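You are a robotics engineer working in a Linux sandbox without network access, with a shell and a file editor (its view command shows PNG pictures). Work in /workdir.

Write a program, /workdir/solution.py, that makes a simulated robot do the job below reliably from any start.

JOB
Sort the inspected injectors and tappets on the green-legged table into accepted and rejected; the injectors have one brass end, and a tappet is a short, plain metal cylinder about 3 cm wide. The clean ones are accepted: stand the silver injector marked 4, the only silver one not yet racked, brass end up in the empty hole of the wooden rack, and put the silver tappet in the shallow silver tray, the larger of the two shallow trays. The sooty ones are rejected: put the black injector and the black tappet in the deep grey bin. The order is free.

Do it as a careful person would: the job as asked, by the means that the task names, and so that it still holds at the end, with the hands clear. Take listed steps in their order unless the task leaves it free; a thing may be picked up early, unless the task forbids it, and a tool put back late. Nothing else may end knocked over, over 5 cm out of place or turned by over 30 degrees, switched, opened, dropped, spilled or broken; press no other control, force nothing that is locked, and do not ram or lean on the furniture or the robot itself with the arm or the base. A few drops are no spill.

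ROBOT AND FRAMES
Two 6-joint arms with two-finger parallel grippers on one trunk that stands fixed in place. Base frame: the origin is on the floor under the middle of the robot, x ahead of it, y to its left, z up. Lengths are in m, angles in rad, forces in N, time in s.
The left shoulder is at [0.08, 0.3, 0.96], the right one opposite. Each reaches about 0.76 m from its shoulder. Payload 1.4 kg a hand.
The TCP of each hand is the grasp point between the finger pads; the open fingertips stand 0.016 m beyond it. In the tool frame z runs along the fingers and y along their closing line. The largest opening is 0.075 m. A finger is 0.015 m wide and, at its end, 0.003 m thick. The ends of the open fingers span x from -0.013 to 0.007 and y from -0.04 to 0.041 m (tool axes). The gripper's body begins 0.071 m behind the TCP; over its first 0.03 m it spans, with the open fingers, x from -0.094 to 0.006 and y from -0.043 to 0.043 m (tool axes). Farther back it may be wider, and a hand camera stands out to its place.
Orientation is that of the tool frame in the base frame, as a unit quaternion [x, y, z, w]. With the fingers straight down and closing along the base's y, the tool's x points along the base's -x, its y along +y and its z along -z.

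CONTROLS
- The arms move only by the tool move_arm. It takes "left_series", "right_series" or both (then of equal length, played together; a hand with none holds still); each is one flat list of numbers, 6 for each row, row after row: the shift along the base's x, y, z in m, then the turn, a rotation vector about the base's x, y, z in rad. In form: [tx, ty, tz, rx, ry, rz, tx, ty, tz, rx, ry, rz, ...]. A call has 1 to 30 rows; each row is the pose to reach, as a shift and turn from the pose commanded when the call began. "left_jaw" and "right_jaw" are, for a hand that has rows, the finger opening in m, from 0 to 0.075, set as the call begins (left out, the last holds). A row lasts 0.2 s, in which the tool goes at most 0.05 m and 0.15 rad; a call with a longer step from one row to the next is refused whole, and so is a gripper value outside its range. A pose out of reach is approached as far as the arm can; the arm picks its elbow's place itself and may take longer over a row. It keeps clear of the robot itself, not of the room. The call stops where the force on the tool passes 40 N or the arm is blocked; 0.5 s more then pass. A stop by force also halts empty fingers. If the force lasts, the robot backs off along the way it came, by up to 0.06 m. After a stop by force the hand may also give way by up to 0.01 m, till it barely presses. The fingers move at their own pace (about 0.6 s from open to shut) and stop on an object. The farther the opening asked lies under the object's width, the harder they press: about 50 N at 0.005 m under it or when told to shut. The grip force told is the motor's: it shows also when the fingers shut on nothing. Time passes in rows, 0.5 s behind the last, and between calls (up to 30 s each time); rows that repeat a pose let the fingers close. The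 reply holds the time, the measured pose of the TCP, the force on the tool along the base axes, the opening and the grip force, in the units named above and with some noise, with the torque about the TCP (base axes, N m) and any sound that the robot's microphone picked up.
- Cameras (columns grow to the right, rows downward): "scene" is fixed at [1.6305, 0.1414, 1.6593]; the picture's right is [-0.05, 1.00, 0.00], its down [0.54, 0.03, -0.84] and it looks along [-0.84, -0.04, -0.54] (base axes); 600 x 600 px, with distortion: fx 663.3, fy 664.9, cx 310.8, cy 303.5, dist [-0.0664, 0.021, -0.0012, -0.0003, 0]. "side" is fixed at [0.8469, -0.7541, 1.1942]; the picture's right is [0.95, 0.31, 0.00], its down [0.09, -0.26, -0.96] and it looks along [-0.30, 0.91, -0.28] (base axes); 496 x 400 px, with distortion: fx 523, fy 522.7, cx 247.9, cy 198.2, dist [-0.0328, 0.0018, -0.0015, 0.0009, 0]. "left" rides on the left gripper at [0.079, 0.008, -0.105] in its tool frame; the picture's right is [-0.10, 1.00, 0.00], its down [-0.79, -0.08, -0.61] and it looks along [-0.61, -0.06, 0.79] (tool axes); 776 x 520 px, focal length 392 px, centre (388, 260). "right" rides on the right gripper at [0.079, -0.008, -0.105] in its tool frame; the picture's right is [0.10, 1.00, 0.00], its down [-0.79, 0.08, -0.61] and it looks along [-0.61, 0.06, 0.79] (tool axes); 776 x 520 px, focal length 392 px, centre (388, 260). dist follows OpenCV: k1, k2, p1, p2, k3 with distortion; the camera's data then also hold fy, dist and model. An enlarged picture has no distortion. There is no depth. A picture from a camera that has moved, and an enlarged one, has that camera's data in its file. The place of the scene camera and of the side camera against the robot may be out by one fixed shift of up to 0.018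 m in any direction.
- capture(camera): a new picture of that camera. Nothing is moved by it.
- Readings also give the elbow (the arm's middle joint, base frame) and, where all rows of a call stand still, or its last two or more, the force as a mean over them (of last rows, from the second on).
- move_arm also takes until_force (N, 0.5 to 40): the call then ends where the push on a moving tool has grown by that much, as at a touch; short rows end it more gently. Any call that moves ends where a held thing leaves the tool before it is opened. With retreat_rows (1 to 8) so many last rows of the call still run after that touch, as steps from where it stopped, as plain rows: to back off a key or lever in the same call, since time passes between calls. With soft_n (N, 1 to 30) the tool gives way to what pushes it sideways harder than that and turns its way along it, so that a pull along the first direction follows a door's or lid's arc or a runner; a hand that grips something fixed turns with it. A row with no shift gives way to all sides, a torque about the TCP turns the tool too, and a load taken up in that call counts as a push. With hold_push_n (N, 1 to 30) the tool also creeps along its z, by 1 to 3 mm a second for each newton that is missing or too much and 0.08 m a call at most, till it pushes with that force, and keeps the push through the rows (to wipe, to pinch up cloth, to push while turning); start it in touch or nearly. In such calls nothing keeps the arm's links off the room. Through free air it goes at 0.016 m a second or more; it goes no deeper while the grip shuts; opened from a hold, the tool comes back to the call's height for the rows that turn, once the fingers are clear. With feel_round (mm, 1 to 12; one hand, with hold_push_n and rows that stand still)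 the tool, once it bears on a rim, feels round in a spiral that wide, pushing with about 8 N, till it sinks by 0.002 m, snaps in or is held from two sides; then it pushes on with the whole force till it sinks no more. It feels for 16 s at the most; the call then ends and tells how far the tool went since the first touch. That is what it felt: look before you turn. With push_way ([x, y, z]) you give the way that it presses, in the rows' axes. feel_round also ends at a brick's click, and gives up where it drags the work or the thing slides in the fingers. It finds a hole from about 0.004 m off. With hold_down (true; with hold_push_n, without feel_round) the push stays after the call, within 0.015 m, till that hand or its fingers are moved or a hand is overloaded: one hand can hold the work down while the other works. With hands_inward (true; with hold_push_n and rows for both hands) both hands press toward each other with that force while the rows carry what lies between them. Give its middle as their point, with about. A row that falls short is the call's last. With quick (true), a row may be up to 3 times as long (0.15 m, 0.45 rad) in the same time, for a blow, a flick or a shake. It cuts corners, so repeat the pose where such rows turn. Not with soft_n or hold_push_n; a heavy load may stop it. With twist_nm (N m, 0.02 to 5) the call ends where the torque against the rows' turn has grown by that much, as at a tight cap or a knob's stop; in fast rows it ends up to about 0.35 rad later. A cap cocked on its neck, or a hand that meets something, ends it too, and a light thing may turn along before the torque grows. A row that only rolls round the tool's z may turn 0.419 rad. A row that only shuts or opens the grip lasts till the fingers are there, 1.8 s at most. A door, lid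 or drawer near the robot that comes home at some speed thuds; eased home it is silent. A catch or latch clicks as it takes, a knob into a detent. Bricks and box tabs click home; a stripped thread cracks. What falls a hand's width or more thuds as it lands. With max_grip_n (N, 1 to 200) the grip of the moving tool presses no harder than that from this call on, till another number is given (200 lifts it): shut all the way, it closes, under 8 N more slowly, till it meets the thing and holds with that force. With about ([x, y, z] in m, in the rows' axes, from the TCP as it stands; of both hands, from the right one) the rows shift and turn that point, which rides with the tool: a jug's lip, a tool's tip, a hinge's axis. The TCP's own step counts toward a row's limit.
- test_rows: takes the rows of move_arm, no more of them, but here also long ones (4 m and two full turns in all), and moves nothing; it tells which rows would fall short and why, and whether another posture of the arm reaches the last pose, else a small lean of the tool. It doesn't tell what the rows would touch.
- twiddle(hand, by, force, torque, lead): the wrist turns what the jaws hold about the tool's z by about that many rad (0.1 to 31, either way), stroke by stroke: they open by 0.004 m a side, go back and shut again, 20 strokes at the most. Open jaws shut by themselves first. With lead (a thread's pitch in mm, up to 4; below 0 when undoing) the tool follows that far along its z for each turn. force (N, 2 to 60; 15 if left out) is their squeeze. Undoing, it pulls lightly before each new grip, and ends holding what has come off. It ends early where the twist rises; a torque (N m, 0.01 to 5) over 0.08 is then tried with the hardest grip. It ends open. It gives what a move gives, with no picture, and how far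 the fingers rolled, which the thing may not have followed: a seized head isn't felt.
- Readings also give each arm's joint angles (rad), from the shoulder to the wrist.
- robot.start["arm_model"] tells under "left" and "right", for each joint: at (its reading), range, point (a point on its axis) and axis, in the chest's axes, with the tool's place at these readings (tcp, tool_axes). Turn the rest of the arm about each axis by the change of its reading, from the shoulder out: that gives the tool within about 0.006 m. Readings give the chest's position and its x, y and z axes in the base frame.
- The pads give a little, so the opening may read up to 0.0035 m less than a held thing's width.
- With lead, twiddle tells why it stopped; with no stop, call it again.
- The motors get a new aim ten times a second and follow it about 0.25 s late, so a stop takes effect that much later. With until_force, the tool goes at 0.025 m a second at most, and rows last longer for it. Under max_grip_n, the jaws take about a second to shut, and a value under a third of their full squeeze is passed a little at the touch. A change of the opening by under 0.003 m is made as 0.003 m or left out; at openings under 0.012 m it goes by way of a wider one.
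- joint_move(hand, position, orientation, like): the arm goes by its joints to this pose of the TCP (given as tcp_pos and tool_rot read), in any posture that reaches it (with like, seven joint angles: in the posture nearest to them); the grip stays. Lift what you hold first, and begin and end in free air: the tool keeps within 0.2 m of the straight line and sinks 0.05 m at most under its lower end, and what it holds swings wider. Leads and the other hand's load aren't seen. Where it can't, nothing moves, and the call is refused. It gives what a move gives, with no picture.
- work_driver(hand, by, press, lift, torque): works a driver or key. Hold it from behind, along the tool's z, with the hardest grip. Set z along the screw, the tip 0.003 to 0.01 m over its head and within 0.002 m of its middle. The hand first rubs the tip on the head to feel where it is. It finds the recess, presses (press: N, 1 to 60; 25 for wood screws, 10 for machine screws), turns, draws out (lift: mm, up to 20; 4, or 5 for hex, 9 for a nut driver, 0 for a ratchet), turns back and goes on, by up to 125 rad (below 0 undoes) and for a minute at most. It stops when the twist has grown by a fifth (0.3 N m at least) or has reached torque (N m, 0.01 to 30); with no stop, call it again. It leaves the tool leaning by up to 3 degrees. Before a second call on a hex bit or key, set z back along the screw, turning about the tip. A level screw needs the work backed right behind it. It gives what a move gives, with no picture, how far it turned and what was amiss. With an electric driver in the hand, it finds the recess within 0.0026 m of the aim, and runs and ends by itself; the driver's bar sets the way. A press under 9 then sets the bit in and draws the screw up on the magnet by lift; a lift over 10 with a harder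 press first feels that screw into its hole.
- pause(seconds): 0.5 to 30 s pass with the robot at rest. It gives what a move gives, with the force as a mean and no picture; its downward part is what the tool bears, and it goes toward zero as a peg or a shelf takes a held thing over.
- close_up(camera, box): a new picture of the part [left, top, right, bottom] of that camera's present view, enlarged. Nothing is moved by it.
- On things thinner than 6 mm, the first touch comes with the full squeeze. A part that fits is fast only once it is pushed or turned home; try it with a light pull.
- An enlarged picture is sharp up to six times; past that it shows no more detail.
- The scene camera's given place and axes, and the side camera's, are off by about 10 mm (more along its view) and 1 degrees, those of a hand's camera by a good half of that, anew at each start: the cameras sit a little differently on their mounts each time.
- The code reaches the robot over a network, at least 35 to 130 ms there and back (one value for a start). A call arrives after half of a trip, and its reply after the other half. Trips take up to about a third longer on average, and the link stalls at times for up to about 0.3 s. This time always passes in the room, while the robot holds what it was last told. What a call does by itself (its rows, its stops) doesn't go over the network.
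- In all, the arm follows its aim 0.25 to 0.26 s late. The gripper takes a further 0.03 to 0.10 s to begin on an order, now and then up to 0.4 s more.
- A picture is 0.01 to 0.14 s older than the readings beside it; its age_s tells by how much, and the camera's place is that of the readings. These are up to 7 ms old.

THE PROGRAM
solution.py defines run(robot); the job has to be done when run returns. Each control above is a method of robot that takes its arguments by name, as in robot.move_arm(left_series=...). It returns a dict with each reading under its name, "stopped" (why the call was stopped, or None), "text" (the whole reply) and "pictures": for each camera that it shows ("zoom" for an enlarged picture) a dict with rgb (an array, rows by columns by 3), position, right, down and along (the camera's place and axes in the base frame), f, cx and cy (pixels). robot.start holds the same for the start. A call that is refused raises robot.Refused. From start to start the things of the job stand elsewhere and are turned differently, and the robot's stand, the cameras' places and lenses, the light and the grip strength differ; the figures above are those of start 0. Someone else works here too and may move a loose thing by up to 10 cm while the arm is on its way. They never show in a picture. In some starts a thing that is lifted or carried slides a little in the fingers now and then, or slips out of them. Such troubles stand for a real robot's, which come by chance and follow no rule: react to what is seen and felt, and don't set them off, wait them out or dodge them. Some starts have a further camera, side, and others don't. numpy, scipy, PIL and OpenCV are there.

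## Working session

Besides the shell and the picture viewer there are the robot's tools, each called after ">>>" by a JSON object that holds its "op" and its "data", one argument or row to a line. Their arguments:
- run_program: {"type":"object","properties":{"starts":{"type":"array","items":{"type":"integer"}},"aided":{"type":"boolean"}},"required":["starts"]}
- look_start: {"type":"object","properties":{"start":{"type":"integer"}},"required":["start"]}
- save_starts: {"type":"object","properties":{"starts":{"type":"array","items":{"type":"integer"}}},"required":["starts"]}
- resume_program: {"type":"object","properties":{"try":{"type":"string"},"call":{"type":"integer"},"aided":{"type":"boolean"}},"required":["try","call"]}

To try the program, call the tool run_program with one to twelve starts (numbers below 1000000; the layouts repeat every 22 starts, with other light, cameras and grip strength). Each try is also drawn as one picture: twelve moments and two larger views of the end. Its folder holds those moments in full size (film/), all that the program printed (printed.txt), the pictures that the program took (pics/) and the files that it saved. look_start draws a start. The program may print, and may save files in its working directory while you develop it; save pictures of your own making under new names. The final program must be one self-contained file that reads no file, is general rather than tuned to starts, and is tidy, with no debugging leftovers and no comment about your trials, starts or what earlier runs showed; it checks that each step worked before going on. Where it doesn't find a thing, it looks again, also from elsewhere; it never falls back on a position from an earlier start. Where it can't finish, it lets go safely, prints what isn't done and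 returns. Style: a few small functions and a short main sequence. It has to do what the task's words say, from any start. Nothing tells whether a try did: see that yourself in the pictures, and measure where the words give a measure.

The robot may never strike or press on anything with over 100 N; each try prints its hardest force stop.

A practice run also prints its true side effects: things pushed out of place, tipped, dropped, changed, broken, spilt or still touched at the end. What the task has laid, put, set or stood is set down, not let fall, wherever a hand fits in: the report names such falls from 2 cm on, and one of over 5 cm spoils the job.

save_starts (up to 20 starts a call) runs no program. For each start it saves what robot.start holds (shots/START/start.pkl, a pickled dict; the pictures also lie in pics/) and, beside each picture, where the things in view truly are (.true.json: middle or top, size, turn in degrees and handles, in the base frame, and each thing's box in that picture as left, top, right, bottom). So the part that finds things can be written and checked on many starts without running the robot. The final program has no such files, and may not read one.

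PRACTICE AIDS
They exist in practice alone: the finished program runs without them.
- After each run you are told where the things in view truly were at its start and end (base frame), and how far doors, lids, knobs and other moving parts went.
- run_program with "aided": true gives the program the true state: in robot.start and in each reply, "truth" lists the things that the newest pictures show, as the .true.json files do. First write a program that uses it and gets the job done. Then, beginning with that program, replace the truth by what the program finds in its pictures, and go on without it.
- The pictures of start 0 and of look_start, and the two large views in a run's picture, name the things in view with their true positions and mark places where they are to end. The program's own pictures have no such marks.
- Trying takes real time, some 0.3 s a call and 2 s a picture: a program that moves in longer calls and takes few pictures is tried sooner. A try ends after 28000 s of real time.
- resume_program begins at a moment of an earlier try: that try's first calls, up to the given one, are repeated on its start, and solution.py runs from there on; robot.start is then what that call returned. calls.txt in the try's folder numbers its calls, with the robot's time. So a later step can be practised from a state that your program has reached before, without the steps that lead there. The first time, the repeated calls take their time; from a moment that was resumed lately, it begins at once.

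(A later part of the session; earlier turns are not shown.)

```bash
cd /workdir && for s in 1 4 17; do python dev/show.py 008_start$s s 10 400 | grep -B3 -A2 "PRINT the" | grep -v "plan_\|==" | cut -c1-165; echo; done
```

```text
25 r (698 -70 1006) d(1 -0 0) 0.2 ra47/375 bi58/255 hold(4.7 -0.0 -3.6) a-119.8 m33,42,53/283 
25 PRINT the silver injector has slid in the fingers
--
78   jaw 0.054 -> 0.0541 0.1 
80 r (473 -338 955) d(-2 2 0) 0.4 ra59/234 bi58/717 SI51/82 BT80/132 
83 r (512 -341 907) d(0 -2 -0) 0.3 ra60/34 bi49/591 SI50/49 BT2/153 
83 PRINT the black tappet is not where it was

60 r (520 -100 871) d(0 0 0) 0.1 ra56/242 bi58/547 tr51/139 SI47/22 BI62/237 ST54/35 
62   jaw 0.0 -> 0.0301 54.0 
63   jaw None -> 0.0 39.1 stopped in row 4 (right hand): the held thing left the tool; the commanded pose is now the measured one
63 PRINT the black injector slipped out of the fingers
65   jaw 0.04 -> 0.04 0.0 
--
112   jaw 0.054 -> 0.0543 0.0 
115 r (516 -343 958) d(-0 -2 5) 0.1 bi65/716 SI52/85 BT81/119 
117 r (548 -342 899) d(-0 -1 -1) 0.1 bi57/438 BT9/133 
117 PRINT the black tappet is not where it was
--
136   !! right hand out of reach, approached as far as the arm can row 2 (row 2: the arm is stretched; short by 0.008 m and 0.0 rad)
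137   !! right hand out of reach, approached as far as the arm can row 2 (row 2: the arm is stretched; short by 0.011 m and 0.017 rad)
138 r (714 -118 965) d(4 -0 -4) 0.9 ra29/17 bi65/667 SI55/207 BI64/53 hold(7.2 -0.2 -1.2) a-130.2 m46,52,65/157 
138 PRINT the black tappet has slid in the fingers

72 r (724 -213 973) d(-2 3 1) 0.4 bi66/643 hold(4.2 -0.0 -0.4) a-47.6 m54,52,56/287 
75 r (727 -215 922) d(-0 -0 -0) 0.2 bi65/863 hold(5.5 0.0 0.8) a-41.1 m31,46,51/131 
75 PRINT the black injector has slid in the fingers
78 r (728 -225 963) d(1 -1 1) 0.1 bi63/659 hold(5.1 0.1 -0.9) a-48.9 m32,49,49/254 
78 PRINT the black injector has slid in the fingers
```

```bash
cd /workdir && wc -l src/*.py && cat dev/build.sh && cat src/a_shapes.py src/b_vision.py
```

```text
  197 src/a_shapes.py
  175 src/b_vision.py
   77 src/c_search.py
  145 src/d_hand.py
  125 src/e_world.py
  122 src/f_plan.py
  156 src/g_job.py
  997 total
#!/bin/bash
# usage: build.sh [final|dev|hook]
cd /workdir; cat src/[a-y]_*.py > solution.py
if [ "$1" = hook ]; then sed -e '/#HOOK/r dev/hook.py' dev/tail.py >> solution.py; elif [ "$1" != final ]; then cat dev/tail.py >> solution.py; fi
python -c "import ast;ast.parse(open('solution.py').read())"
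import copy
import itertools

import cv2
import numpy as np
from scipy.spatial.transform import Rotation

TABLE_Z = 0.85
UP = np.array([0.0, 0.0, 1.0])


# ---------------------------------------------------------------- geometry

def turn(vectors):
    vectors = np.asarray(vectors, float)
    return Rotation.from_rotvec(vectors.reshape(-1, 3)).as_matrix().reshape(vectors.shape[:-1] + (3, 3))


def unit(v):
    return v / (np.linalg.norm(v, axis=-1, keepdims=True) + 1e-12)


def grid(*axes):
    return np.stack(np.meshgrid(*axes, indexing="ij"), -1).reshape(-1, len(axes))


def pose(position=(0, 0, 0), rotation=np.eye(3)):
    """A 4 x 4 pose, or a stack of them."""
    position, rotation = np.asarray(position, float), np.asarray(rotation)
    out = np.zeros(np.broadcast_shapes(position.shape[:-1], rotation.shape[:-2]) + (4, 4))
    out[..., :3, :3], out[..., :3, 3], out[..., 3, 3] = rotation, position, 1
    return out


def spun(axis, degrees):
    """Poses that are only turned, about axis 0, 1 or 2."""
    return pose(rotation=turn(np.radians(degrees)[..., None] * np.eye(3)[axis]))


def apply(frame, points):
    return points @ np.swapaxes(frame[..., :3, :3], -1, -2) + frame[..., None, :3, 3]


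def nudged(frame, step):
    """The frame shifted by step[:3] and turned about its own origin by step[3:]."""
    return pose(frame[..., :3, 3] + step[..., :3], turn(step[..., 3:]) @ frame[..., :3, :3])


def step_between(a, b):
    twist = Rotation.from_matrix(b[..., :3, :3] @ a[:3, :3].T).as_rotvec()
    return np.concatenate([b[..., :3, 3] - a[:3, 3], twist], -1)


def dot(a, b):
    return (a * b).sum(-1, keepdims=True)


def raised(frame, height):
    return pose(np.multiply.outer(height, UP)) @ frame


def backed(frame, distance):
    return frame @ pose(np.multiply.outer(distance, -UP))


def swing(a, b):
    """The shortest turn that takes direction a to direction b."""
    axis = np.cross(a, b)
    return turn(unit(axis) * np.arctan2(np.linalg.norm(axis), a @ b))


def carried(frame, old, new):
    """The frame taken along by a round part whose middle and axis go from one pose to another."""
    return pose(new[:3, 3], swing(old[:3, 2], new[:3, 2])) @ pose(-old[:3, 3]) @ frame


def apart(a, b):
    """How far the middles of two poses lie apart, with the angle between their axes counted at 5 cm."""
    return np.linalg.norm(a[:3, 3] - b[:3, 3]) + 0.05 * np.linalg.norm(a[:3, 2] - b[:3, 2])


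def spread(millimetres, degrees):
    """How far a pose may be off, along and about the three axes."""
    return np.r_[np.ones(3) * millimetres / 1000, np.radians(np.ones(3) * degrees)]


# ---------------------------------------------------------------- shapes (drawn in mm)

class Solid:
    """A convex body between two rings of corners, with its faces and edges."""

    def __init__(self, ring0, ring1, colour, drawn=True):
        a, b = np.array(ring0) / 1000, np.array(ring1) / 1000
        a2, b2, n = np.roll(a, -1, 0), np.roll(b, -1, 0), len(a)
        self.corners, self.colour, self.drawn = np.r_[a, b], colour, drawn
        self.centre = self.corners.mean(0)
        self.middles = np.r_[(a + a2 + b + b2) / 4, [a.mean(0), b.mean(0)]]
        areas = np.r_[np.cross(b2 - a, b - a2), [np.cross(a, a2).sum(0), np.cross(b, b2).sum(0)]] / 2
        self.areas = areas * np.sign(dot(self.middles - self.centre, areas))
        self.normals = unit(self.areas)
        self.offsets = (self.normals * self.middles).sum(1)
        k = np.arange(n)
        self.edges = np.stack([np.r_[a, b, a], np.r_[a2, b2, b]], 1)
        self.faces = np.stack([np.r_[k, k, k], np.r_[[n] * n, [n + 1] * n, (k - 1) % n]], 1)
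        self.sharp = self.normals[self.faces].prod(1).sum(1) < 0.7

    def seen_edges(self, eye):
        front = (self.normals @ eye > self.offsets)[self.faces].sum(1)
        return self.edges[self.drawn & ((front == 1) | (front == 2) & self.sharp)]

    def hides(self, eye, points):
        a = self.normals @ eye - self.offsets + 4e-4
        b = points @ self.normals.T - self.offsets + 4e-4
        t = a / (a - b + 1e-12)
        enter = np.where(a > 0, np.where(b < 0, t, 2), 0).max(1)
        return enter < np.where((a <= 0) & (b > 0), t, 1).min(1)


def ring(radius, z, x=0, sides=20):
    a = np.arange(sides) * 2 * np.pi / sides
    return np.c_[x + radius * np.sin(a), radius * np.cos(a), np.full(sides, z)]


def rod(radius, z0, z1, colour, x=0, sides=20):
    return Solid(ring(radius, z0, x, sides), ring(radius, z1, x, sides), colour)


def oblong(xs, ys, z):
    return [(xs[i], ys[j], z) for i, j in ((0, 0), (1, 0), (1, 1), (0, 1))]


def box(xs, ys, zs, colour="dark"):
    return Solid(oblong(xs, ys, zs[0]), oblong(xs, ys, zs[1]), colour)


def open_box(x, y, height, wall, floor):
    sides = [((s * x, s * (x - wall)), (-y, y)) for s in (-1, 1)] + [((-x, x), (s * y, s * (y - wall))) for s in (-1, 1)]
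    return [box((-x, x), (-y, y), (0, floor), "grey")] + [box(*side, (0, height), "grey") for side in sides]


def injector(colour, x=0, z=0):
    """Nozzle, body, hexagon and brass end, about the middle of the hexagon."""
    return [rod(4.25, z - 69, z - 44, "dark", x), rod(10.3, z - 44, z - 9, colour, x),
            rod(15.6, z - 9, z + 9, colour, x, sides=6), rod(6.8, z + 9, z + 36, "warm", x)]


def tappet(colour, grooves=()):
    """A cylinder with chamfered ends, about its middle."""
    profile = [ring(14.2, -12.5), *[ring(15.4, z) for z in (-11.3, *grooves, 11.3)], ring(14.2, 12.5)]
    return [Solid(a, b, colour) for a, b in zip(profile, profile[1:])]


def rack():
    """A plate with four tubes; the one at x = 72 is empty."""
    solids = [box((-100, 100), (-29, 29), (0, 6), "warm"), rod(12.5, 49, 50.5, "warm", 72)]
    solids += [rod(21.5, 6, 50, "warm", x) for x in (-72, -24, 24, 72)]
    return solids + [s for x in (-72, -24, 24) for s in injector("steel", x, 75)]


def fingers(opening):
    """The fingers in the tool frame; only the edges of their outline are drawn."""
    solids, half = [], opening * 500
    for s in (-1, 1):
        tip, middle, root = (oblong(xs, (s * half, s * (half + thick)), z) for xs, thick, z in
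                             (((-5.6, 6.3), 2.6, 16), ((-26.9, 6.9), 7, -11.4), ((-41.4, 7.6), 20.3, -45)))
        solids += [Solid(tip, middle, "dark", np.isin(range(12), (0, 1, 2, 3, 8, 10, 11))),
                   Solid(middle, root, "dark", np.isin(range(12), (8, 10, 11)))]
    return solids


def corners(solids):
    return np.concatenate([s.corners for s in solids])


def edge_dots(solids, gap=0.009):
    edges = np.concatenate([s.edges for s in solids])
    dots = np.concatenate([np.linspace(a, b, int(np.linalg.norm(b - a) / gap) + 2) for a, b in edges])
    return dots[np.unique((dots / 0.004).round(), axis=0, return_index=True)[1]]


def hand_dots(opening):
    """Dots on the gripper's outside in the tool frame: fingers, their roots, palm, motor, camera and its stalk."""
    out = opening * 500 + 22
    roots = Solid(oblong((-42, 8), (-out, out), -45), oblong((-92, 12), (-out, out), -60), "dark")
    return edge_dots(fingers(opening) + [roots, box((-94, 8), (-45, 45), (-100, -71)), rod(32, -190, -100, "dark", -44, 8),
                                         box((71, 95), (-19, 19), (-124, -100)), box((8, 71), (-8, 8), (-116, -106))])


SHAPES = {
    "rack": rack(),
    "bin": open_box(80, 100, 70, 3, 6),
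    "tray": open_box(110, 75, 22, 2, 2),
    "silver injector": injector("steel"),
    "black injector": injector("dark"),
    "silver tappet": tappet("steel", (-1.9, 0.8)),
    "black tappet": tappet("dark"),
}


# ---------------------------------------------------------------- pictures

def soft(x):
    return 0.5 + 0.5 * np.tanh(x)


class View:
    """A hand camera's picture. The camera's mount and the (solids, pose) bodies in riders are in the tool frame."""

    def __init__(self, side, picture, mount=np.eye(4), riders=()):
        self.side, self.mount, self.riders = side, mount, riders
        self.stand(np.eye(4))
        self.f, self.middle = picture["f"], np.array([picture["cx"], picture["cy"]]) - 0.5
        above_palm = picture["rgb"][:375].astype(np.float32)
        r, g, b = np.moveaxis(np.log(cv2.GaussianBlur(above_palm, (0, 0), 0.8) + 20), 2, 0)
        self.tones = np.dstack([(r + g + b) / 3, 2 * (r - b), 2 * (r - g)])
        self.size = np.array(r.shape[::-1])
        dx, dy = (cv2.Sobel(self.tones, -1, *k, scale=1 / 8) for k in ((1, 0), (0, 1)))
        xx, xy, yy = (dx * dx).sum(2), (dx * dy).sum(2), (dy * dy).sum(2)
        self.grain = 0.012 + 1.5 * np.sqrt(np.median((xx + yy)[:200]))
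        clear, angle = (xx + yy) / (xx + yy + self.grain ** 2), np.arctan2(2 * xy, xx - yy)
        self.edges = np.float32([clear * np.maximum(np.cos(angle - k * np.pi / 4), 0) ** 2 for k in range(8)])

    def stand(self, tool):
        self.frame, self.near = tool @ self.mount, [(solids, tool @ frame) for solids, frame in self.riders]

    def project(self, points):
        local = (points - self.frame[:3, 3]) @ self.frame[:3, :3]
        return local[..., :2] / np.maximum(local[..., 2:], 0.01) * self.f + self.middle

    def cells(self, points):
        """The rows and columns that show the points."""
        pixels = np.clip(self.project(points).round(), 0, self.size - 1).astype(int)
        return pixels[..., 1], pixels[..., 0]

    def shows(self, points, bodies):
        """Which points lie in the picture with none of the (solids, pose) bodies before them."""
        pixels = self.project(points)
        seen = ((pixels > 3) & (pixels < self.size - 4)).all(-1)
        for solids, frame in bodies + self.near:
            back = np.linalg.inv(frame)
            eye, local = (back @ self.frame)[:3, 3], apply(back, points)
            for solid in solids:
                seen[seen] = ~solid.hides(eye, local[seen])
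        return seen

    def outline(self, bodies, others=(), spacing=4.0):
        """Points along the bodies' visible edges, their normals in the picture, and whose they are."""
        edges = [apply(frame, np.concatenate([s.seen_edges((np.linalg.inv(frame) @ self.frame)[:3, 3]) for s in solids]))
                 for solids, frame in bodies]
        owner = np.repeat(np.arange(len(edges)), [len(e) for e in edges])
        edges = np.concatenate(edges)
        along = np.diff(np.clip(self.project(edges), -500, 1300), axis=1)[:, 0]
        total = np.r_[0, np.cumsum(np.linalg.norm(along, axis=1) + 1e-6)]
        where = np.interp(np.arange(spacing / 2, total[-1], spacing), total, np.arange(len(total)))
        k = where.astype(int)
        ways = edges[k, 1] - edges[k, 0]
        points = edges[k, 0] + (where - k)[:, None] * ways
        normals = unit(self.project(points + 1e-3 * ways) - self.project(points))[:, ::-1] * [1, -1]
        seen = self.shows(points, [*bodies, *others])
        return points[seen], normals[seen], owner[k][seen]

    def nearest_edges(self, pixels, normals, reach):
        """For each pixel: how far along its normal the nearest clear edge lies, and how clear it is."""
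        steps = np.arange(-reach - 1, reach + 1.01, 0.5)
        lines = pixels[:, None] + steps[:, None] * normals[:, None]
        side = 1.2 * normals[:, None, ::-1] * [1, -1]
        tones = sum(cv2.remap(self.tones, np.float32(lines + k * side), None, cv2.INTER_LINEAR,
                              borderMode=cv2.BORDER_REPLICATE) for k in (-1, 0, 1)) / 3
        slope = np.linalg.norm(tones[:, 2:] - tones[:, :-2], axis=2)
        left, mid, right, steps = slope[:, :-2], slope[:, 1:-1], slope[:, 2:], steps[2:-2]
        clear = np.where((mid > left) & (mid >= right), mid / (mid + 2 * self.grain), 0)
        pick = np.arange(len(pixels)), (clear * np.exp(-(steps / reach) ** 2)).argmax(1)
        fine = 0.25 * (right - left)[pick] / np.maximum((2 * mid - left - right)[pick], 1e-6)
        return steps[pick[1]] + np.clip(fine, -0.25, 0.25), clear[pick]


def directions(normals):
    return np.round(np.arctan2(normals[:, 1], normals[:, 0]) * 8 / np.pi).astype(int) % 8


def blurred(maps, width):
    return np.array([cv2.GaussianBlur(m, (0, 0), width) for m in maps])


def best_guess(view, points, normals, flow, wide):
    """Of many trials within the uncertainty, the step that lays the points best on the edges."""
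    pick = np.linspace(0, len(points) - 1, 250).astype(int)
    pixels, way, flow = view.project(points[pick]), directions(normals[pick]), flow[pick]
    _, sizes, axes = np.linalg.svd(flow.reshape(500, -1) / 16, full_matrices=False)
    flow, widths = flow @ axes[:6].T, np.minimum(1.3, wide / (sizes[:6] + 1e-6))
    random, best = np.random.default_rng(0), np.zeros((1, 6))
    for scale in (1, 0.35, 0.12):
        span = scale * (widths * sizes[:6]).max()
        blur, count = np.clip(0.6 * span, 1, 4.5), int(np.clip(400 * span, 1500, 16000))
        steps = np.r_[best, random.choice(best, count) + scale * widths * random.normal(size=(count, 6))]
        columns, rows = np.clip(pixels + np.moveaxis(flow @ steps.T, 2, 0) + 0.5, 0, view.size - 1).astype(int).T
        score = blurred(view.edges, blur)[way[:, None], rows, columns].mean(0)
        best = steps[np.argsort(0.002 * (steps ** 2).sum(1) - score)[:12]]
    return best[0] @ axes[:6]


class Belief:
    """The poses of hands and things, with their joint uncertainty."""

    def __init__(self, shapes):
        self.shapes, self.poses, self.cov = shapes, {}, np.zeros((0, 0))

    def bodies(self, names):
        return [(self.shapes[name], self.poses[name]) for name in names]

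    def put(self, name, frame, slack, follows=()):
        """Set a pose. Its error is the slack plus what it takes over from others, by (name, matrix) pairs."""
        if name not in self.poses:
            self.cov = np.pad(self.cov, (0, 6))
        self.poses = {**self.poses, name: frame}
        part, carry = 6 * list(self.poses).index(name) + np.arange(6), np.eye(len(self.cov))
        carry[part] = np.hstack([dict(follows).get(other, np.zeros((6, 6))) for other in self.poses])
        self.cov = carry @ self.cov @ carry.T
        self.cov[part, part] += slack ** 2 + 1e-12

    def drop(self, name):
        kept = np.repeat([other != name for other in self.poses], 6)
        self.poses, self.cov = {n: p for n, p in self.poses.items() if n != name}, self.cov[np.ix_(kept, kept)]

    def variants(self, view):
        """This belief and, while the camera's tilt is unsure, others with the tilts that it may well have."""
        tilt = np.concatenate([np.r_[0, 0, 0, view.frame[:3, 0]] * (name == view.side) for name in self.poses])
        variance, options = tilt @ self.cov @ tilt, []
        for angle in np.radians([0, -3.2, 3.2, -6.4, 6.4]):
            if angle ** 2 < 5 * variance:
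                options.append(copy.copy(self))
                steps = (self.cov @ tilt * angle / variance).reshape(-1, 6)
                options[-1].poses = dict(zip(self.poses, nudged(np.array(list(self.poses.values())), steps)))
        return options

    def flow(self, view, points, owners):
        """How each point's pixel moves with a step of each pose."""
        pixels = view.project(points)
        pull = np.stack([view.project(points + 1e-5 * e) - pixels for e in np.eye(3)], 2) / 1e-5
        return np.dstack([np.dstack([pull, np.cross((points - frame[:3, 3])[:, None], pull)])
                          * (-1 if name == view.side else (owners == name)[:, None, None])
                          for name, frame in self.poses.items()])

    def fit(self, view, names, others=(), wide=45):
        """A new belief whose named things lie on the picture's edges, and for each of these
        the share of its visible outline that meets an edge and that outline's length."""
        if not names:
            return self, {}
        new, root = copy.copy(self), np.linalg.cholesky(self.cov)
        start, gone = np.array(list(self.poses.values())), np.zeros(len(root))
        for reach in (None, 6, 4, 3, 2, 2):
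            view.stand(new.poses[view.side])
            points, normals, owner = view.outline(new.bodies(names), others)
            if len(points) < 10:
                return self, {name: (0, 0) for name in names}
            flow = new.flow(view, points, np.array(names)[owner]) @ root
            if reach is None:
                gone = best_guess(view, points, normals, flow, wide)
            else:
                slope = (flow * normals[..., None]).sum(1)
                miss, clear = view.nearest_edges(view.project(points), normals, reach)
                miss = miss + slope @ gone
                for width in reach / np.arange(1, 5):
                    weighted = slope.T * (clear / (1 + ((miss - slope @ gone) / width) ** 2)) ** 2 / (2 + reach)
                    firmness = weighted @ slope + np.eye(len(gone))
                    gone = np.linalg.solve(firmness, weighted @ miss)
            new.poses = dict(zip(self.poses, nudged(start, (root @ gone).reshape(-1, 6))))
        new.cov = root @ np.linalg.solve(firmness, root.T)
        met = view.edges[(directions(normals), *view.cells(points))] * (abs(miss - slope @ gone) < 1.5)
        view.stand(new.poses[view.side])
        return new, {name: (met[owner == k].sum() / max(1, (owner == k).sum()), (owner == k).sum())
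                     for k, name in enumerate(names)}
```

```bash
cd /workdir && cat src/c_search.py src/d_hand.py src/e_world.py
```

```text
# ---------------------------------------------------------------- finding a thing in a picture

YAWS = spun(2, np.arange(0, 360, 7.5))
STANDING_INJECTOR = raised(spun(2, [0, 20, 40]), 0.069)
LYING_INJECTOR = raised(YAWS @ spun(1, 85.2), 0.0141)
TAPPET_RESTS = [raised(YAWS[:1], 0.0125), raised(YAWS[:24:2] @ spun(1, 90), 0.0154)]
RESTS = {  # how a thing is to be expected, and how else it can come to rest
    "rack": [YAWS], "bin": [YAWS[:24]], "tray": [YAWS[:24]],
    "silver injector": [STANDING_INJECTOR, LYING_INJECTOR], "black injector": [LYING_INJECTOR, STANDING_INJECTOR],
    "black tappet": TAPPET_RESTS, "silver tappet": TAPPET_RESTS,
}
WORK_AREA = grid(np.arange(0.48, 0.8, 0.07), np.arange(-0.56, 0.57, 0.07), [TABLE_Z])


def table_tone(view, known, near=(0, 0, 0), count=None):
    """The tone of the bare table in the picture: of all of it, or of so many spots nearest to a point."""
    spots = grid(np.arange(0.54, 0.8, 0.01), np.arange(-0.5, 0.5, 0.01), [TABLE_Z])
    spots = spots[view.shows(spots, known)]
    spots = spots[np.argsort(np.linalg.norm(spots - near, axis=1))[:count]]
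    return np.median(view.tones[view.cells(spots)] if len(spots) > 20 else view.tones[0], 0)


def evidence(view, known):
    """Maps of how much each pixel is like each colour, and of the edges that no known body explains."""
    light, warmth, _ = np.moveaxis(view.tones - table_tone(view, known), 2, 0)
    warm, cool = soft((warmth - 0.3) / 0.15), soft((-warmth - 0.12) / 0.12)
    dark = soft((-light - 0.4) / 0.2) * (1 - warm)
    dull = np.maximum(cool, soft((-light - 0.25) / 0.2) * (1 - warm))
    colours = {"warm": warm, "dark": dark, "grey": dull, "steel": dull}
    for solids, frame in view.near:
        for solid in solids:
            hull = cv2.convexHull(view.project(apply(frame, solid.corners)).astype(np.int32))
            for likeness in colours.values():
                cv2.fillConvexPoly(likeness, hull, 0.3)
    points, normals, _ = view.outline(known + view.near, spacing=1)
    taken = np.zeros(view.edges.shape, np.uint8)
    for offset in (-1, 0, 1):
        taken[((directions(normals) + offset) % 8, *view.cells(points))] = 1
    return colours, view.edges * [1 - cv2.dilate(t, np.ones((5, 5))) for t in taken]


def colour_scores(view, colours, solids, frames):
    probes = [(s.colour, (s.centre + corner) / 2) for s in solids for corner in s.corners[::len(s.corners) // 8]]
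    probes = probes[::len(probes) // 24 + 1]
    rows, columns = view.cells(apply(frames, np.array([point for _, point in probes])))
    return np.mean([colours[colour][rows[..., k], columns[..., k]] for k, (colour, _) in enumerate(probes)], 0)


def shine(view, known, solids, frame):
    """Above 0 for a clean part, below for a sooty one. Faces that look up mirror the ceiling and tell the most."""
    metal = [s for s in solids if s.colour != "warm"]
    points = apply(frame, np.concatenate([s.middles for s in metal]))
    areas = np.concatenate([s.areas for s in metal]) @ frame[:3, :3].T
    upward, shown = unit(areas)[:, 2], np.maximum(dot(areas, unit(view.frame[:3, 3] - points))[:, 0], 0)
    weights = shown * (0.2 + np.maximum(upward, 0)) * view.shows(points, [*known, (solids, frame)])
    light = view.tones[view.cells(points)][:, 0] - table_tone(view, known, frame[:3, 3], 150)[0]
    return np.average(light - 0.7 * upward, weights=weights + 1e-12) + 0.86


def proposals(view, solids, rests, spots, colours, edges):
    """The poses round the spots at which the shape's colours and edges best meet the picture."""
    large = np.ptp(solids[0].corners) > 0.1
    steps = np.arange(-0.035, 0.035, 0.005 if large else 0.0025)
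    shifts, edges, found = grid(steps, steps, [0]), blurred(edges, 3 if large else 1.6), []
    pixels, distance = view.project(spots), np.linalg.norm(spots - view.frame[:3, 3], axis=1)
    plain = distance < min(0.9 if large else 0.62, (view.frame[2, 3] - TABLE_Z) / 0.28)
    for spot, rest in itertools.product(spots[plain & ((pixels > -150) & (pixels < view.size + 150)).all(1)], rests):
        frame = pose(spot) @ rest
        colour = colour_scores(view, colours, solids, pose(frame[:3, 3] + shifts, frame[:3, :3]))
        likely = colour > 0.55
        points, normals, _ = view.outline([(solids, frame)], spacing=9 if large else 4) if likely.any() else ([], 0, 0)
        if len(points) > 8:
            score = colour[likely] * edges[(directions(normals), *view.cells(points + shifts[likely, None]))].mean(1)
            found.append((score.max(), pose(shifts[likely][score.argmax()]) @ frame))
    return [frame for _, frame in sorted(found, key=lambda f: -f[0])[:6]]


# ---------------------------------------------------------------- a hand

TRAIL = np.array([5, 14, 9, 6, 8, 4]) / 1000  # how far friction keeps each joint behind its command, in rad


class Setback(Exception):
    """A step did not work out."""


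def tool_turn(heading, pitch, roll=0):
    """The tool's orientation, from degrees: pitch 0 points the fingers down, 90 along the heading."""
    return spun(2, heading) @ spun(1, -np.asarray(pitch)) @ spun(1, 180) @ spun(2, roll)


class Hand:
    """One arm. Its poses are true ones, as its camera shows them. The motors' readings differ from them,
    mainly by an offset in each joint; the belief holds these six offsets as a pose of their own."""

    def __init__(self, world, side):
        self.world, self.robot, self.side = world, world.robot, side
        self.sign = 1 if side == "left" else -1
        self.base, self.joints, self.trail = np.array([0.06, 0.3 * self.sign, 0.96]), side + " joints", np.zeros(6)
        self.held = self.hold = None
        self.reading, self.opening = self.parse(self.robot.start)
        self.mount = self.find_mount(self.robot.start["pictures"][side])
        world.belief.put(self.joints, pose(), np.array([0.02, 0.025, 0.03, 0.045, 0.045, 0.045]))
        world.belief.put(side, self.reading, spread(3, 1), [(self.joints, self.jacobian(self.reading))])

    def parse(self, reply):
        rotation = Rotation.from_quat(reply[self.side + "_tool_rot"]).as_matrix()
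        return pose(reply[self.side + "_tcp_pos"], rotation), reply[self.side + "_gripper_width"]

    def find_mount(self, picture):
        """Where the camera really sits on the tool, from how it sees the fingers."""
        axes = Rotation.from_matrix(np.transpose([picture["right"], picture["down"], picture["along"]]))
        belief = Belief({"fingers": fingers(self.opening)})
        belief.put(self.side, np.linalg.inv(self.reading) @ pose(picture["position"], axes.as_matrix()), spread(6, 1))
        belief.put("fingers", pose(), spread(0, 0))
        return belief.fit(View(self.side, picture), ["fingers"])[0].poses[self.side]

    @property
    def frame(self):
        return self.world[self.side]

    def load(self):
        """Dots on the held part, in the tool frame."""
        return apply(self.hold, edge_dots(SHAPES[self.held])) if self.held else np.zeros((0, 3))

    def outward(self, frames):
        return unit((frames[..., :3, 3] - self.base) * [1, 1, 0])

    def posture(self, frames):
        """The six joints' angles at these tool poses, their axes, and a point on each axis."""
        wrist, x, z = frames @ pose((-0.044, 0, -0.166)), frames[..., :3, 0], frames[..., :3, 2]
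        out, wrist = self.outward(wrist), wrist[..., :3, 3]
        across = np.cross(out, UP)
        link = unit(z - dot(z, across) * across)
        shoulder, knuckle, flat = self.base + 0.02 * out, wrist - 0.074 * link, np.cross(link, across)
        rise, tilt = (np.arctan2(v[..., 2:], dot(v, out)) for v in (knuckle - shoulder, link))
        fold = np.arccos(np.minimum(np.linalg.norm(knuckle - shoulder, axis=-1, keepdims=True) / 0.516, 1))
        elbow = shoulder + 0.258 * (np.cos(rise + fold) * out + np.sin(rise + fold) * UP)
        angles = [np.arctan2(out[..., 1:2], out[..., :1]), rise + fold, -2 * fold, tilt - rise + fold + 0.24,
                  np.arcsin(dot(z, across)), np.arctan2(dot(np.cross(flat, x), z), dot(flat, x))]
        return (np.concatenate(angles, -1), np.stack([UP + 0 * z, across, across, across, flat, z], -2),
                np.stack([self.base + 0 * z, shoulder, elbow, knuckle, wrist, wrist], -2))

    def jacobian(self, frames):
        _, axes, points = self.posture(frames)
        return np.concatenate([np.cross(axes, frames[..., None, :3, 3] - points), axes], -1).swapaxes(-1, -2)

    def reach(self, frames):
        """The room that the joints have left at these poses: 1 is ample, below 0 is out of reach."""
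        angles, _, points = self.posture(frames)
        stretch = (0.512 - np.linalg.norm(points[..., 3, :] - points[..., 1, :], axis=-1)) / 0.025
        return np.minimum(stretch, (([1.48, 1.0, 2.0] - abs(angles[..., 3:])) / [0.2, 0.3, 0.3]).min(-1))

    def error(self, readings):
        """The step from such readings to the true poses."""
        change = self.jacobian(readings) - self.jacobian(self.reading)
        return step_between(self.reading, self.frame) + change @ step_between(pose(), self.world[self.joints])

    def as_read(self, frames):
        readings = frames
        for _ in range(3):
            readings = nudged(frames, -self.error(readings))
        return readings

    def leaned(self, frames):
        """The poses with the fingers leant outward just as far as reaching them needs."""
        leans = np.radians(np.arange(0, 50, 1.0))[:, None, None] * np.cross(self.outward(frames), UP)
        options = nudged(frames, np.concatenate([0 * leans, leans], -1))
        return options[np.minimum(self.reach(options), 0).argmax(0), np.arange(len(frames))]

    def path(self, start, goal):
        """Rows from one pose to another that start and end gently and keep the wrist from winding up."""
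        neutral = tool_turn(0, 35)
        ends = step_between(neutral, np.array([start, goal]))
        steps = step_between(neutral, self.leaned(nudged(neutral, np.linspace(*ends, 30))))
        steps[0] = ends[0]
        way = np.r_[0, np.cumsum(np.linalg.norm(np.diff(steps, axis=0) * [1, 1, 1, 0.3, 0.3, 0.3], axis=1) + 1e-9)]
        when = 0.5 - 0.5 * np.cos(np.linspace(0, np.pi, int(way[-1] / 0.015 + 3.7))[1:])
        return nudged(neutral, np.stack([np.interp(when * way[-1], way, s) for s in steps.T], 1))

    def follow(self, reply):
        """Take over the readings of a reply."""
        reading, self.opening = self.parse(reply)
        shift, twist = np.linalg.norm(step_between(self.reading, reading).reshape(2, 3), axis=1)
        drift = spread(0.3 + 10 * shift + 1.2 * twist, 0.1 + 1.5 * shift + 0.4 * twist)
        follows = (self.side, np.eye(6)), (self.joints, self.jacobian(reading) - self.jacobian(self.reading))
        self.world.belief.put(self.side, nudged(reading, self.error(reading)), drift, follows)
        self.reading = reading

    def send(self, steps, **options):
        reply = self.robot.move_arm(**{self.side + "_series": np.ravel(steps).tolist()}, **options)
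        self.follow(reply)
        if self.held and self.opening < 0.012:
            raise Setback(f"the {self.world.lose(self)} slipped out of the fingers")
        if reply["stopped"]:
            self.trail = np.zeros(6)
            raise Setback(f"the {self.side} arm was stopped: {reply['stopped']}")

    def go(self, goal):
        """Move there; where a joint turns back, the command leaps over its friction."""
        rows = np.r_[[self.reading], self.as_read(self.path(self.frame, goal))]
        angles, trails = self.posture(rows)[0], [self.trail]
        for change in np.diff(angles, axis=0):
            trails.append(np.clip(trails[-1] + 4 * change, -TRAIL, TRAIL))
        rows = nudged(rows, (self.jacobian(rows) @ (np.array(trails) - self.trail)[..., None])[..., 0])
        for k in range(1, len(rows), 30):
            self.send(step_between(rows[k - 1], rows[k:k + 30]))
        self.trail = np.clip(trails[-1] + angles[-1] - self.posture(self.reading)[0], -TRAIL, TRAIL)

    def settle(self, goal, across=0.0015, height=0.003, tries=5):
        """Go there, and make up for what the soft joints fall short. Tells whether it got that near."""
        for attempt in range(tries + 1):
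            miss = step_between(self.frame, goal)
            near = np.hypot(*miss[:2]) < across and abs(miss[2]) < height and np.linalg.norm(miss[3:]) < 0.02 + 3 * across
            if near or attempt == tries:
                return near
            self.go(goal)

    def grip(self, opening):
        self.send(np.zeros((5, 6)), **{self.side + "_jaw": float(opening)})


# ---------------------------------------------------------------- what is where

CONTAINERS = ("rack", "bin", "tray")
TARGETS = {"silver injector": "rack", "black injector": "bin", "black tappet": "bin", "silver tappet": "tray"}
SEAT = pose((0.072, 0, 0.075))  # where an injector stands in the rack's empty hole


class World:
    """Keeps track of the things with the hands' cameras. A thing is missing until seen, and when it has gone;
    a tumbled one may lie in any way; a stowed one has been seen in its container."""

    def __init__(self, robot):
        self.robot, self.belief = robot, Belief(SHAPES)
        self.missing, self.tumbled, self.stowed = set(SHAPES), set(), set()
        self.hands = [Hand(self, "right"), Hand(self, "left")]

    def __getitem__(self, name):
        return self.belief.poses[name]

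    def things(self):
        """What has a place on the table, sure or not."""
        return [n for n in SHAPES if n in self.belief.poses and n not in [hand.held for hand in self.hands]]

    def lose(self, hand):
        """The held part has left the hand and has to be found anew."""
        name, hand.held = hand.held, None
        self.belief.drop(name)
        self.missing.add(name)
        self.tumbled.add(name)
        return name

    def inside(self, container, points):
        local = apply(np.linalg.inv(self[container]), points)
        return (abs(local[:, :2]) < SHAPES[container][0].corners.max(0)[:2]).all(1)

    def in_place(self, name):
        if name in self.missing or name not in self.things():
            return False
        if TARGETS[name] == "rack":
            miss = self[name][:3, 3] - (self["rack"] @ SEAT)[:3, 3]
            return np.hypot(*miss[:2]) < 0.014 and abs(miss[2]) < 0.008 and self[name][2, 2] > 0.95
        return self.inside(TARGETS[name], self[name][None, :3, 3])[0] and self[name][2, 3] < TABLE_Z + 0.055

    def look(self, hand, doubted=None):
        """Take a picture, correct the belief by it and search it for what is missing or doubted."""
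        picture = self.robot.capture(camera=hand.side)["pictures"][hand.side]
        view = View(hand.side, picture, hand.mount, [(fingers(hand.opening), pose())])
        if hand.held:
            self.check_hold(view, hand)
            view.riders.append((SHAPES[hand.held], hand.hold))
        self.track(view)
        for name in RESTS:
            steady = name == "rack" or len(self.belief.variants(view)) == 1
            due = name in (*CONTAINERS, *self.tumbled) or self.missing.isdisjoint(CONTAINERS)
            if (name in self.missing or name == doubted) and steady and due:
                self.search(view, name)
        self.stowed |= {name for name in TARGETS if self.in_place(name)}

    def check_hold(self, view, hand):
        """See whether the held part has shifted or slid between the pads; the smallest change that fits counts."""
        others = [(solids, np.linalg.inv(hand.frame) @ frame) for solids, frame in self.belief.bodies(self.things())]
        options = []
        for slack, handicap in ((0.1, 0), (1, 0.06), (5, 0.12)):
            belief = Belief(SHAPES)
            belief.put(hand.side, pose(), spread(0, 0))
            belief.put(hand.held, hand.hold, slack * spread((1.2, 0.3, 1.2), (0.6, 2.5, 0.6)))
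            belief, scores = belief.fit(view, [hand.held], others)
            met, length = scores[hand.held]
            options.append((max(met * (length > 60) - handicap, 0.25), belief.poses[hand.held]))
        hand.hold = max(options, key=lambda option: option[0])[1]

    def track(self, view):
        names = self.things()
        for name in names:
            wander = spread((0.3, 0.3, 0.05), (0.02, 0.02, 0.2 if name in CONTAINERS else 2))
            self.belief.put(name, self[name], wander, [(name, np.eye(6))])
        belief, scores = self.belief.fit(view, names)
        gone = {n for n in names if scores[n][0] < 0.23 and scores[n][1] > (150 if n in CONTAINERS else 40)}
        seen = {n for n in names if scores[n][0] > 0.36 and scores[n][1] > (150 if n in CONTAINERS else 50)}
        if gone:
            belief = self.belief.fit(view, [n for n in names if n not in gone])[0]
        self.belief, self.missing = belief, (self.missing | gone) - seen - self.stowed

    def search(self, view, name):
        """Fit the likeliest places of a thing in the picture and take the best, if it is good enough."""
        view.stand(self[view.side])
        others = [n for n in self.things() if n not in self.missing and n != name]
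        known, solids, spots = self.belief.bodies(others), SHAPES[name], WORK_AREA.copy()
        if name in self.tumbled and "bin" in others:
            spots[self.inside("bin", spots), 2] += 0.006
        colours, edges = evidence(view, known)
        rests, taken = np.concatenate(RESTS[name][:1 + (name in self.tumbled)]), self.relief(0.008, others)
        has_double = any(other != name and other.split()[-1] == name.split()[-1] for other in self.missing)
        best, best_score = None, 0.42
        for start in self.belief.variants(view):
            view.stand(start.poses[view.side])
            for frame in proposals(view, solids, rests, spots, colours, edges):
                belief = copy.copy(start)
                belief.put(name, frame, spread((100, 100, 0.3), (0.2, 0.2, 15)))
                belief, scores = belief.fit(view, [name], known, 6 if name in CONTAINERS else 2)
                frame = belief.poses[name]
                score = scores[name][0] * np.sqrt(view.shows(apply(frame, edge_dots(solids)), known).mean())
                score *= soft((colour_scores(view, colours, solids, frame) - 0.35) / 0.1)
                if has_double and shine(view, known, solids, frame) * (1 if "silver" in name else -1) < 0.05:
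                    continue
                if score > best_score and taken(frame[:3, 3]) < 0:
                    best, best_score = belief, score
        if best:
            self.belief = best
            self.missing.discard(name)
        return best_score

    def relief(self, margin, names):
        """A function that tells how far points lie under the named things' tops, grown by the margin."""
        def cell(points):
            return np.clip((points[..., :2] - [0.25, -0.7]) / 0.002 + 0.5, 0, 699).astype(np.int32)

        tops = np.zeros((700, 700), np.float32)
        solids = [apply(self[n], s.corners) for n in names for s in SHAPES[n][n in ("bin", "tray"):]]
        for points in sorted(solids, key=lambda p: p[:, 2].max()):
            cv2.fillConvexPoly(tops, cv2.convexHull(cell(points)), points[:, 2].max() + margin)
        tops = cv2.dilate(tops, cv2.getStructuringElement(cv2.MORPH_ELLIPSE, (int(margin / 0.002) * 2 + 1,) * 2))
        return lambda points: tops.T[tuple(np.moveaxis(cell(points), -1, 0))] - points[..., 2]
```

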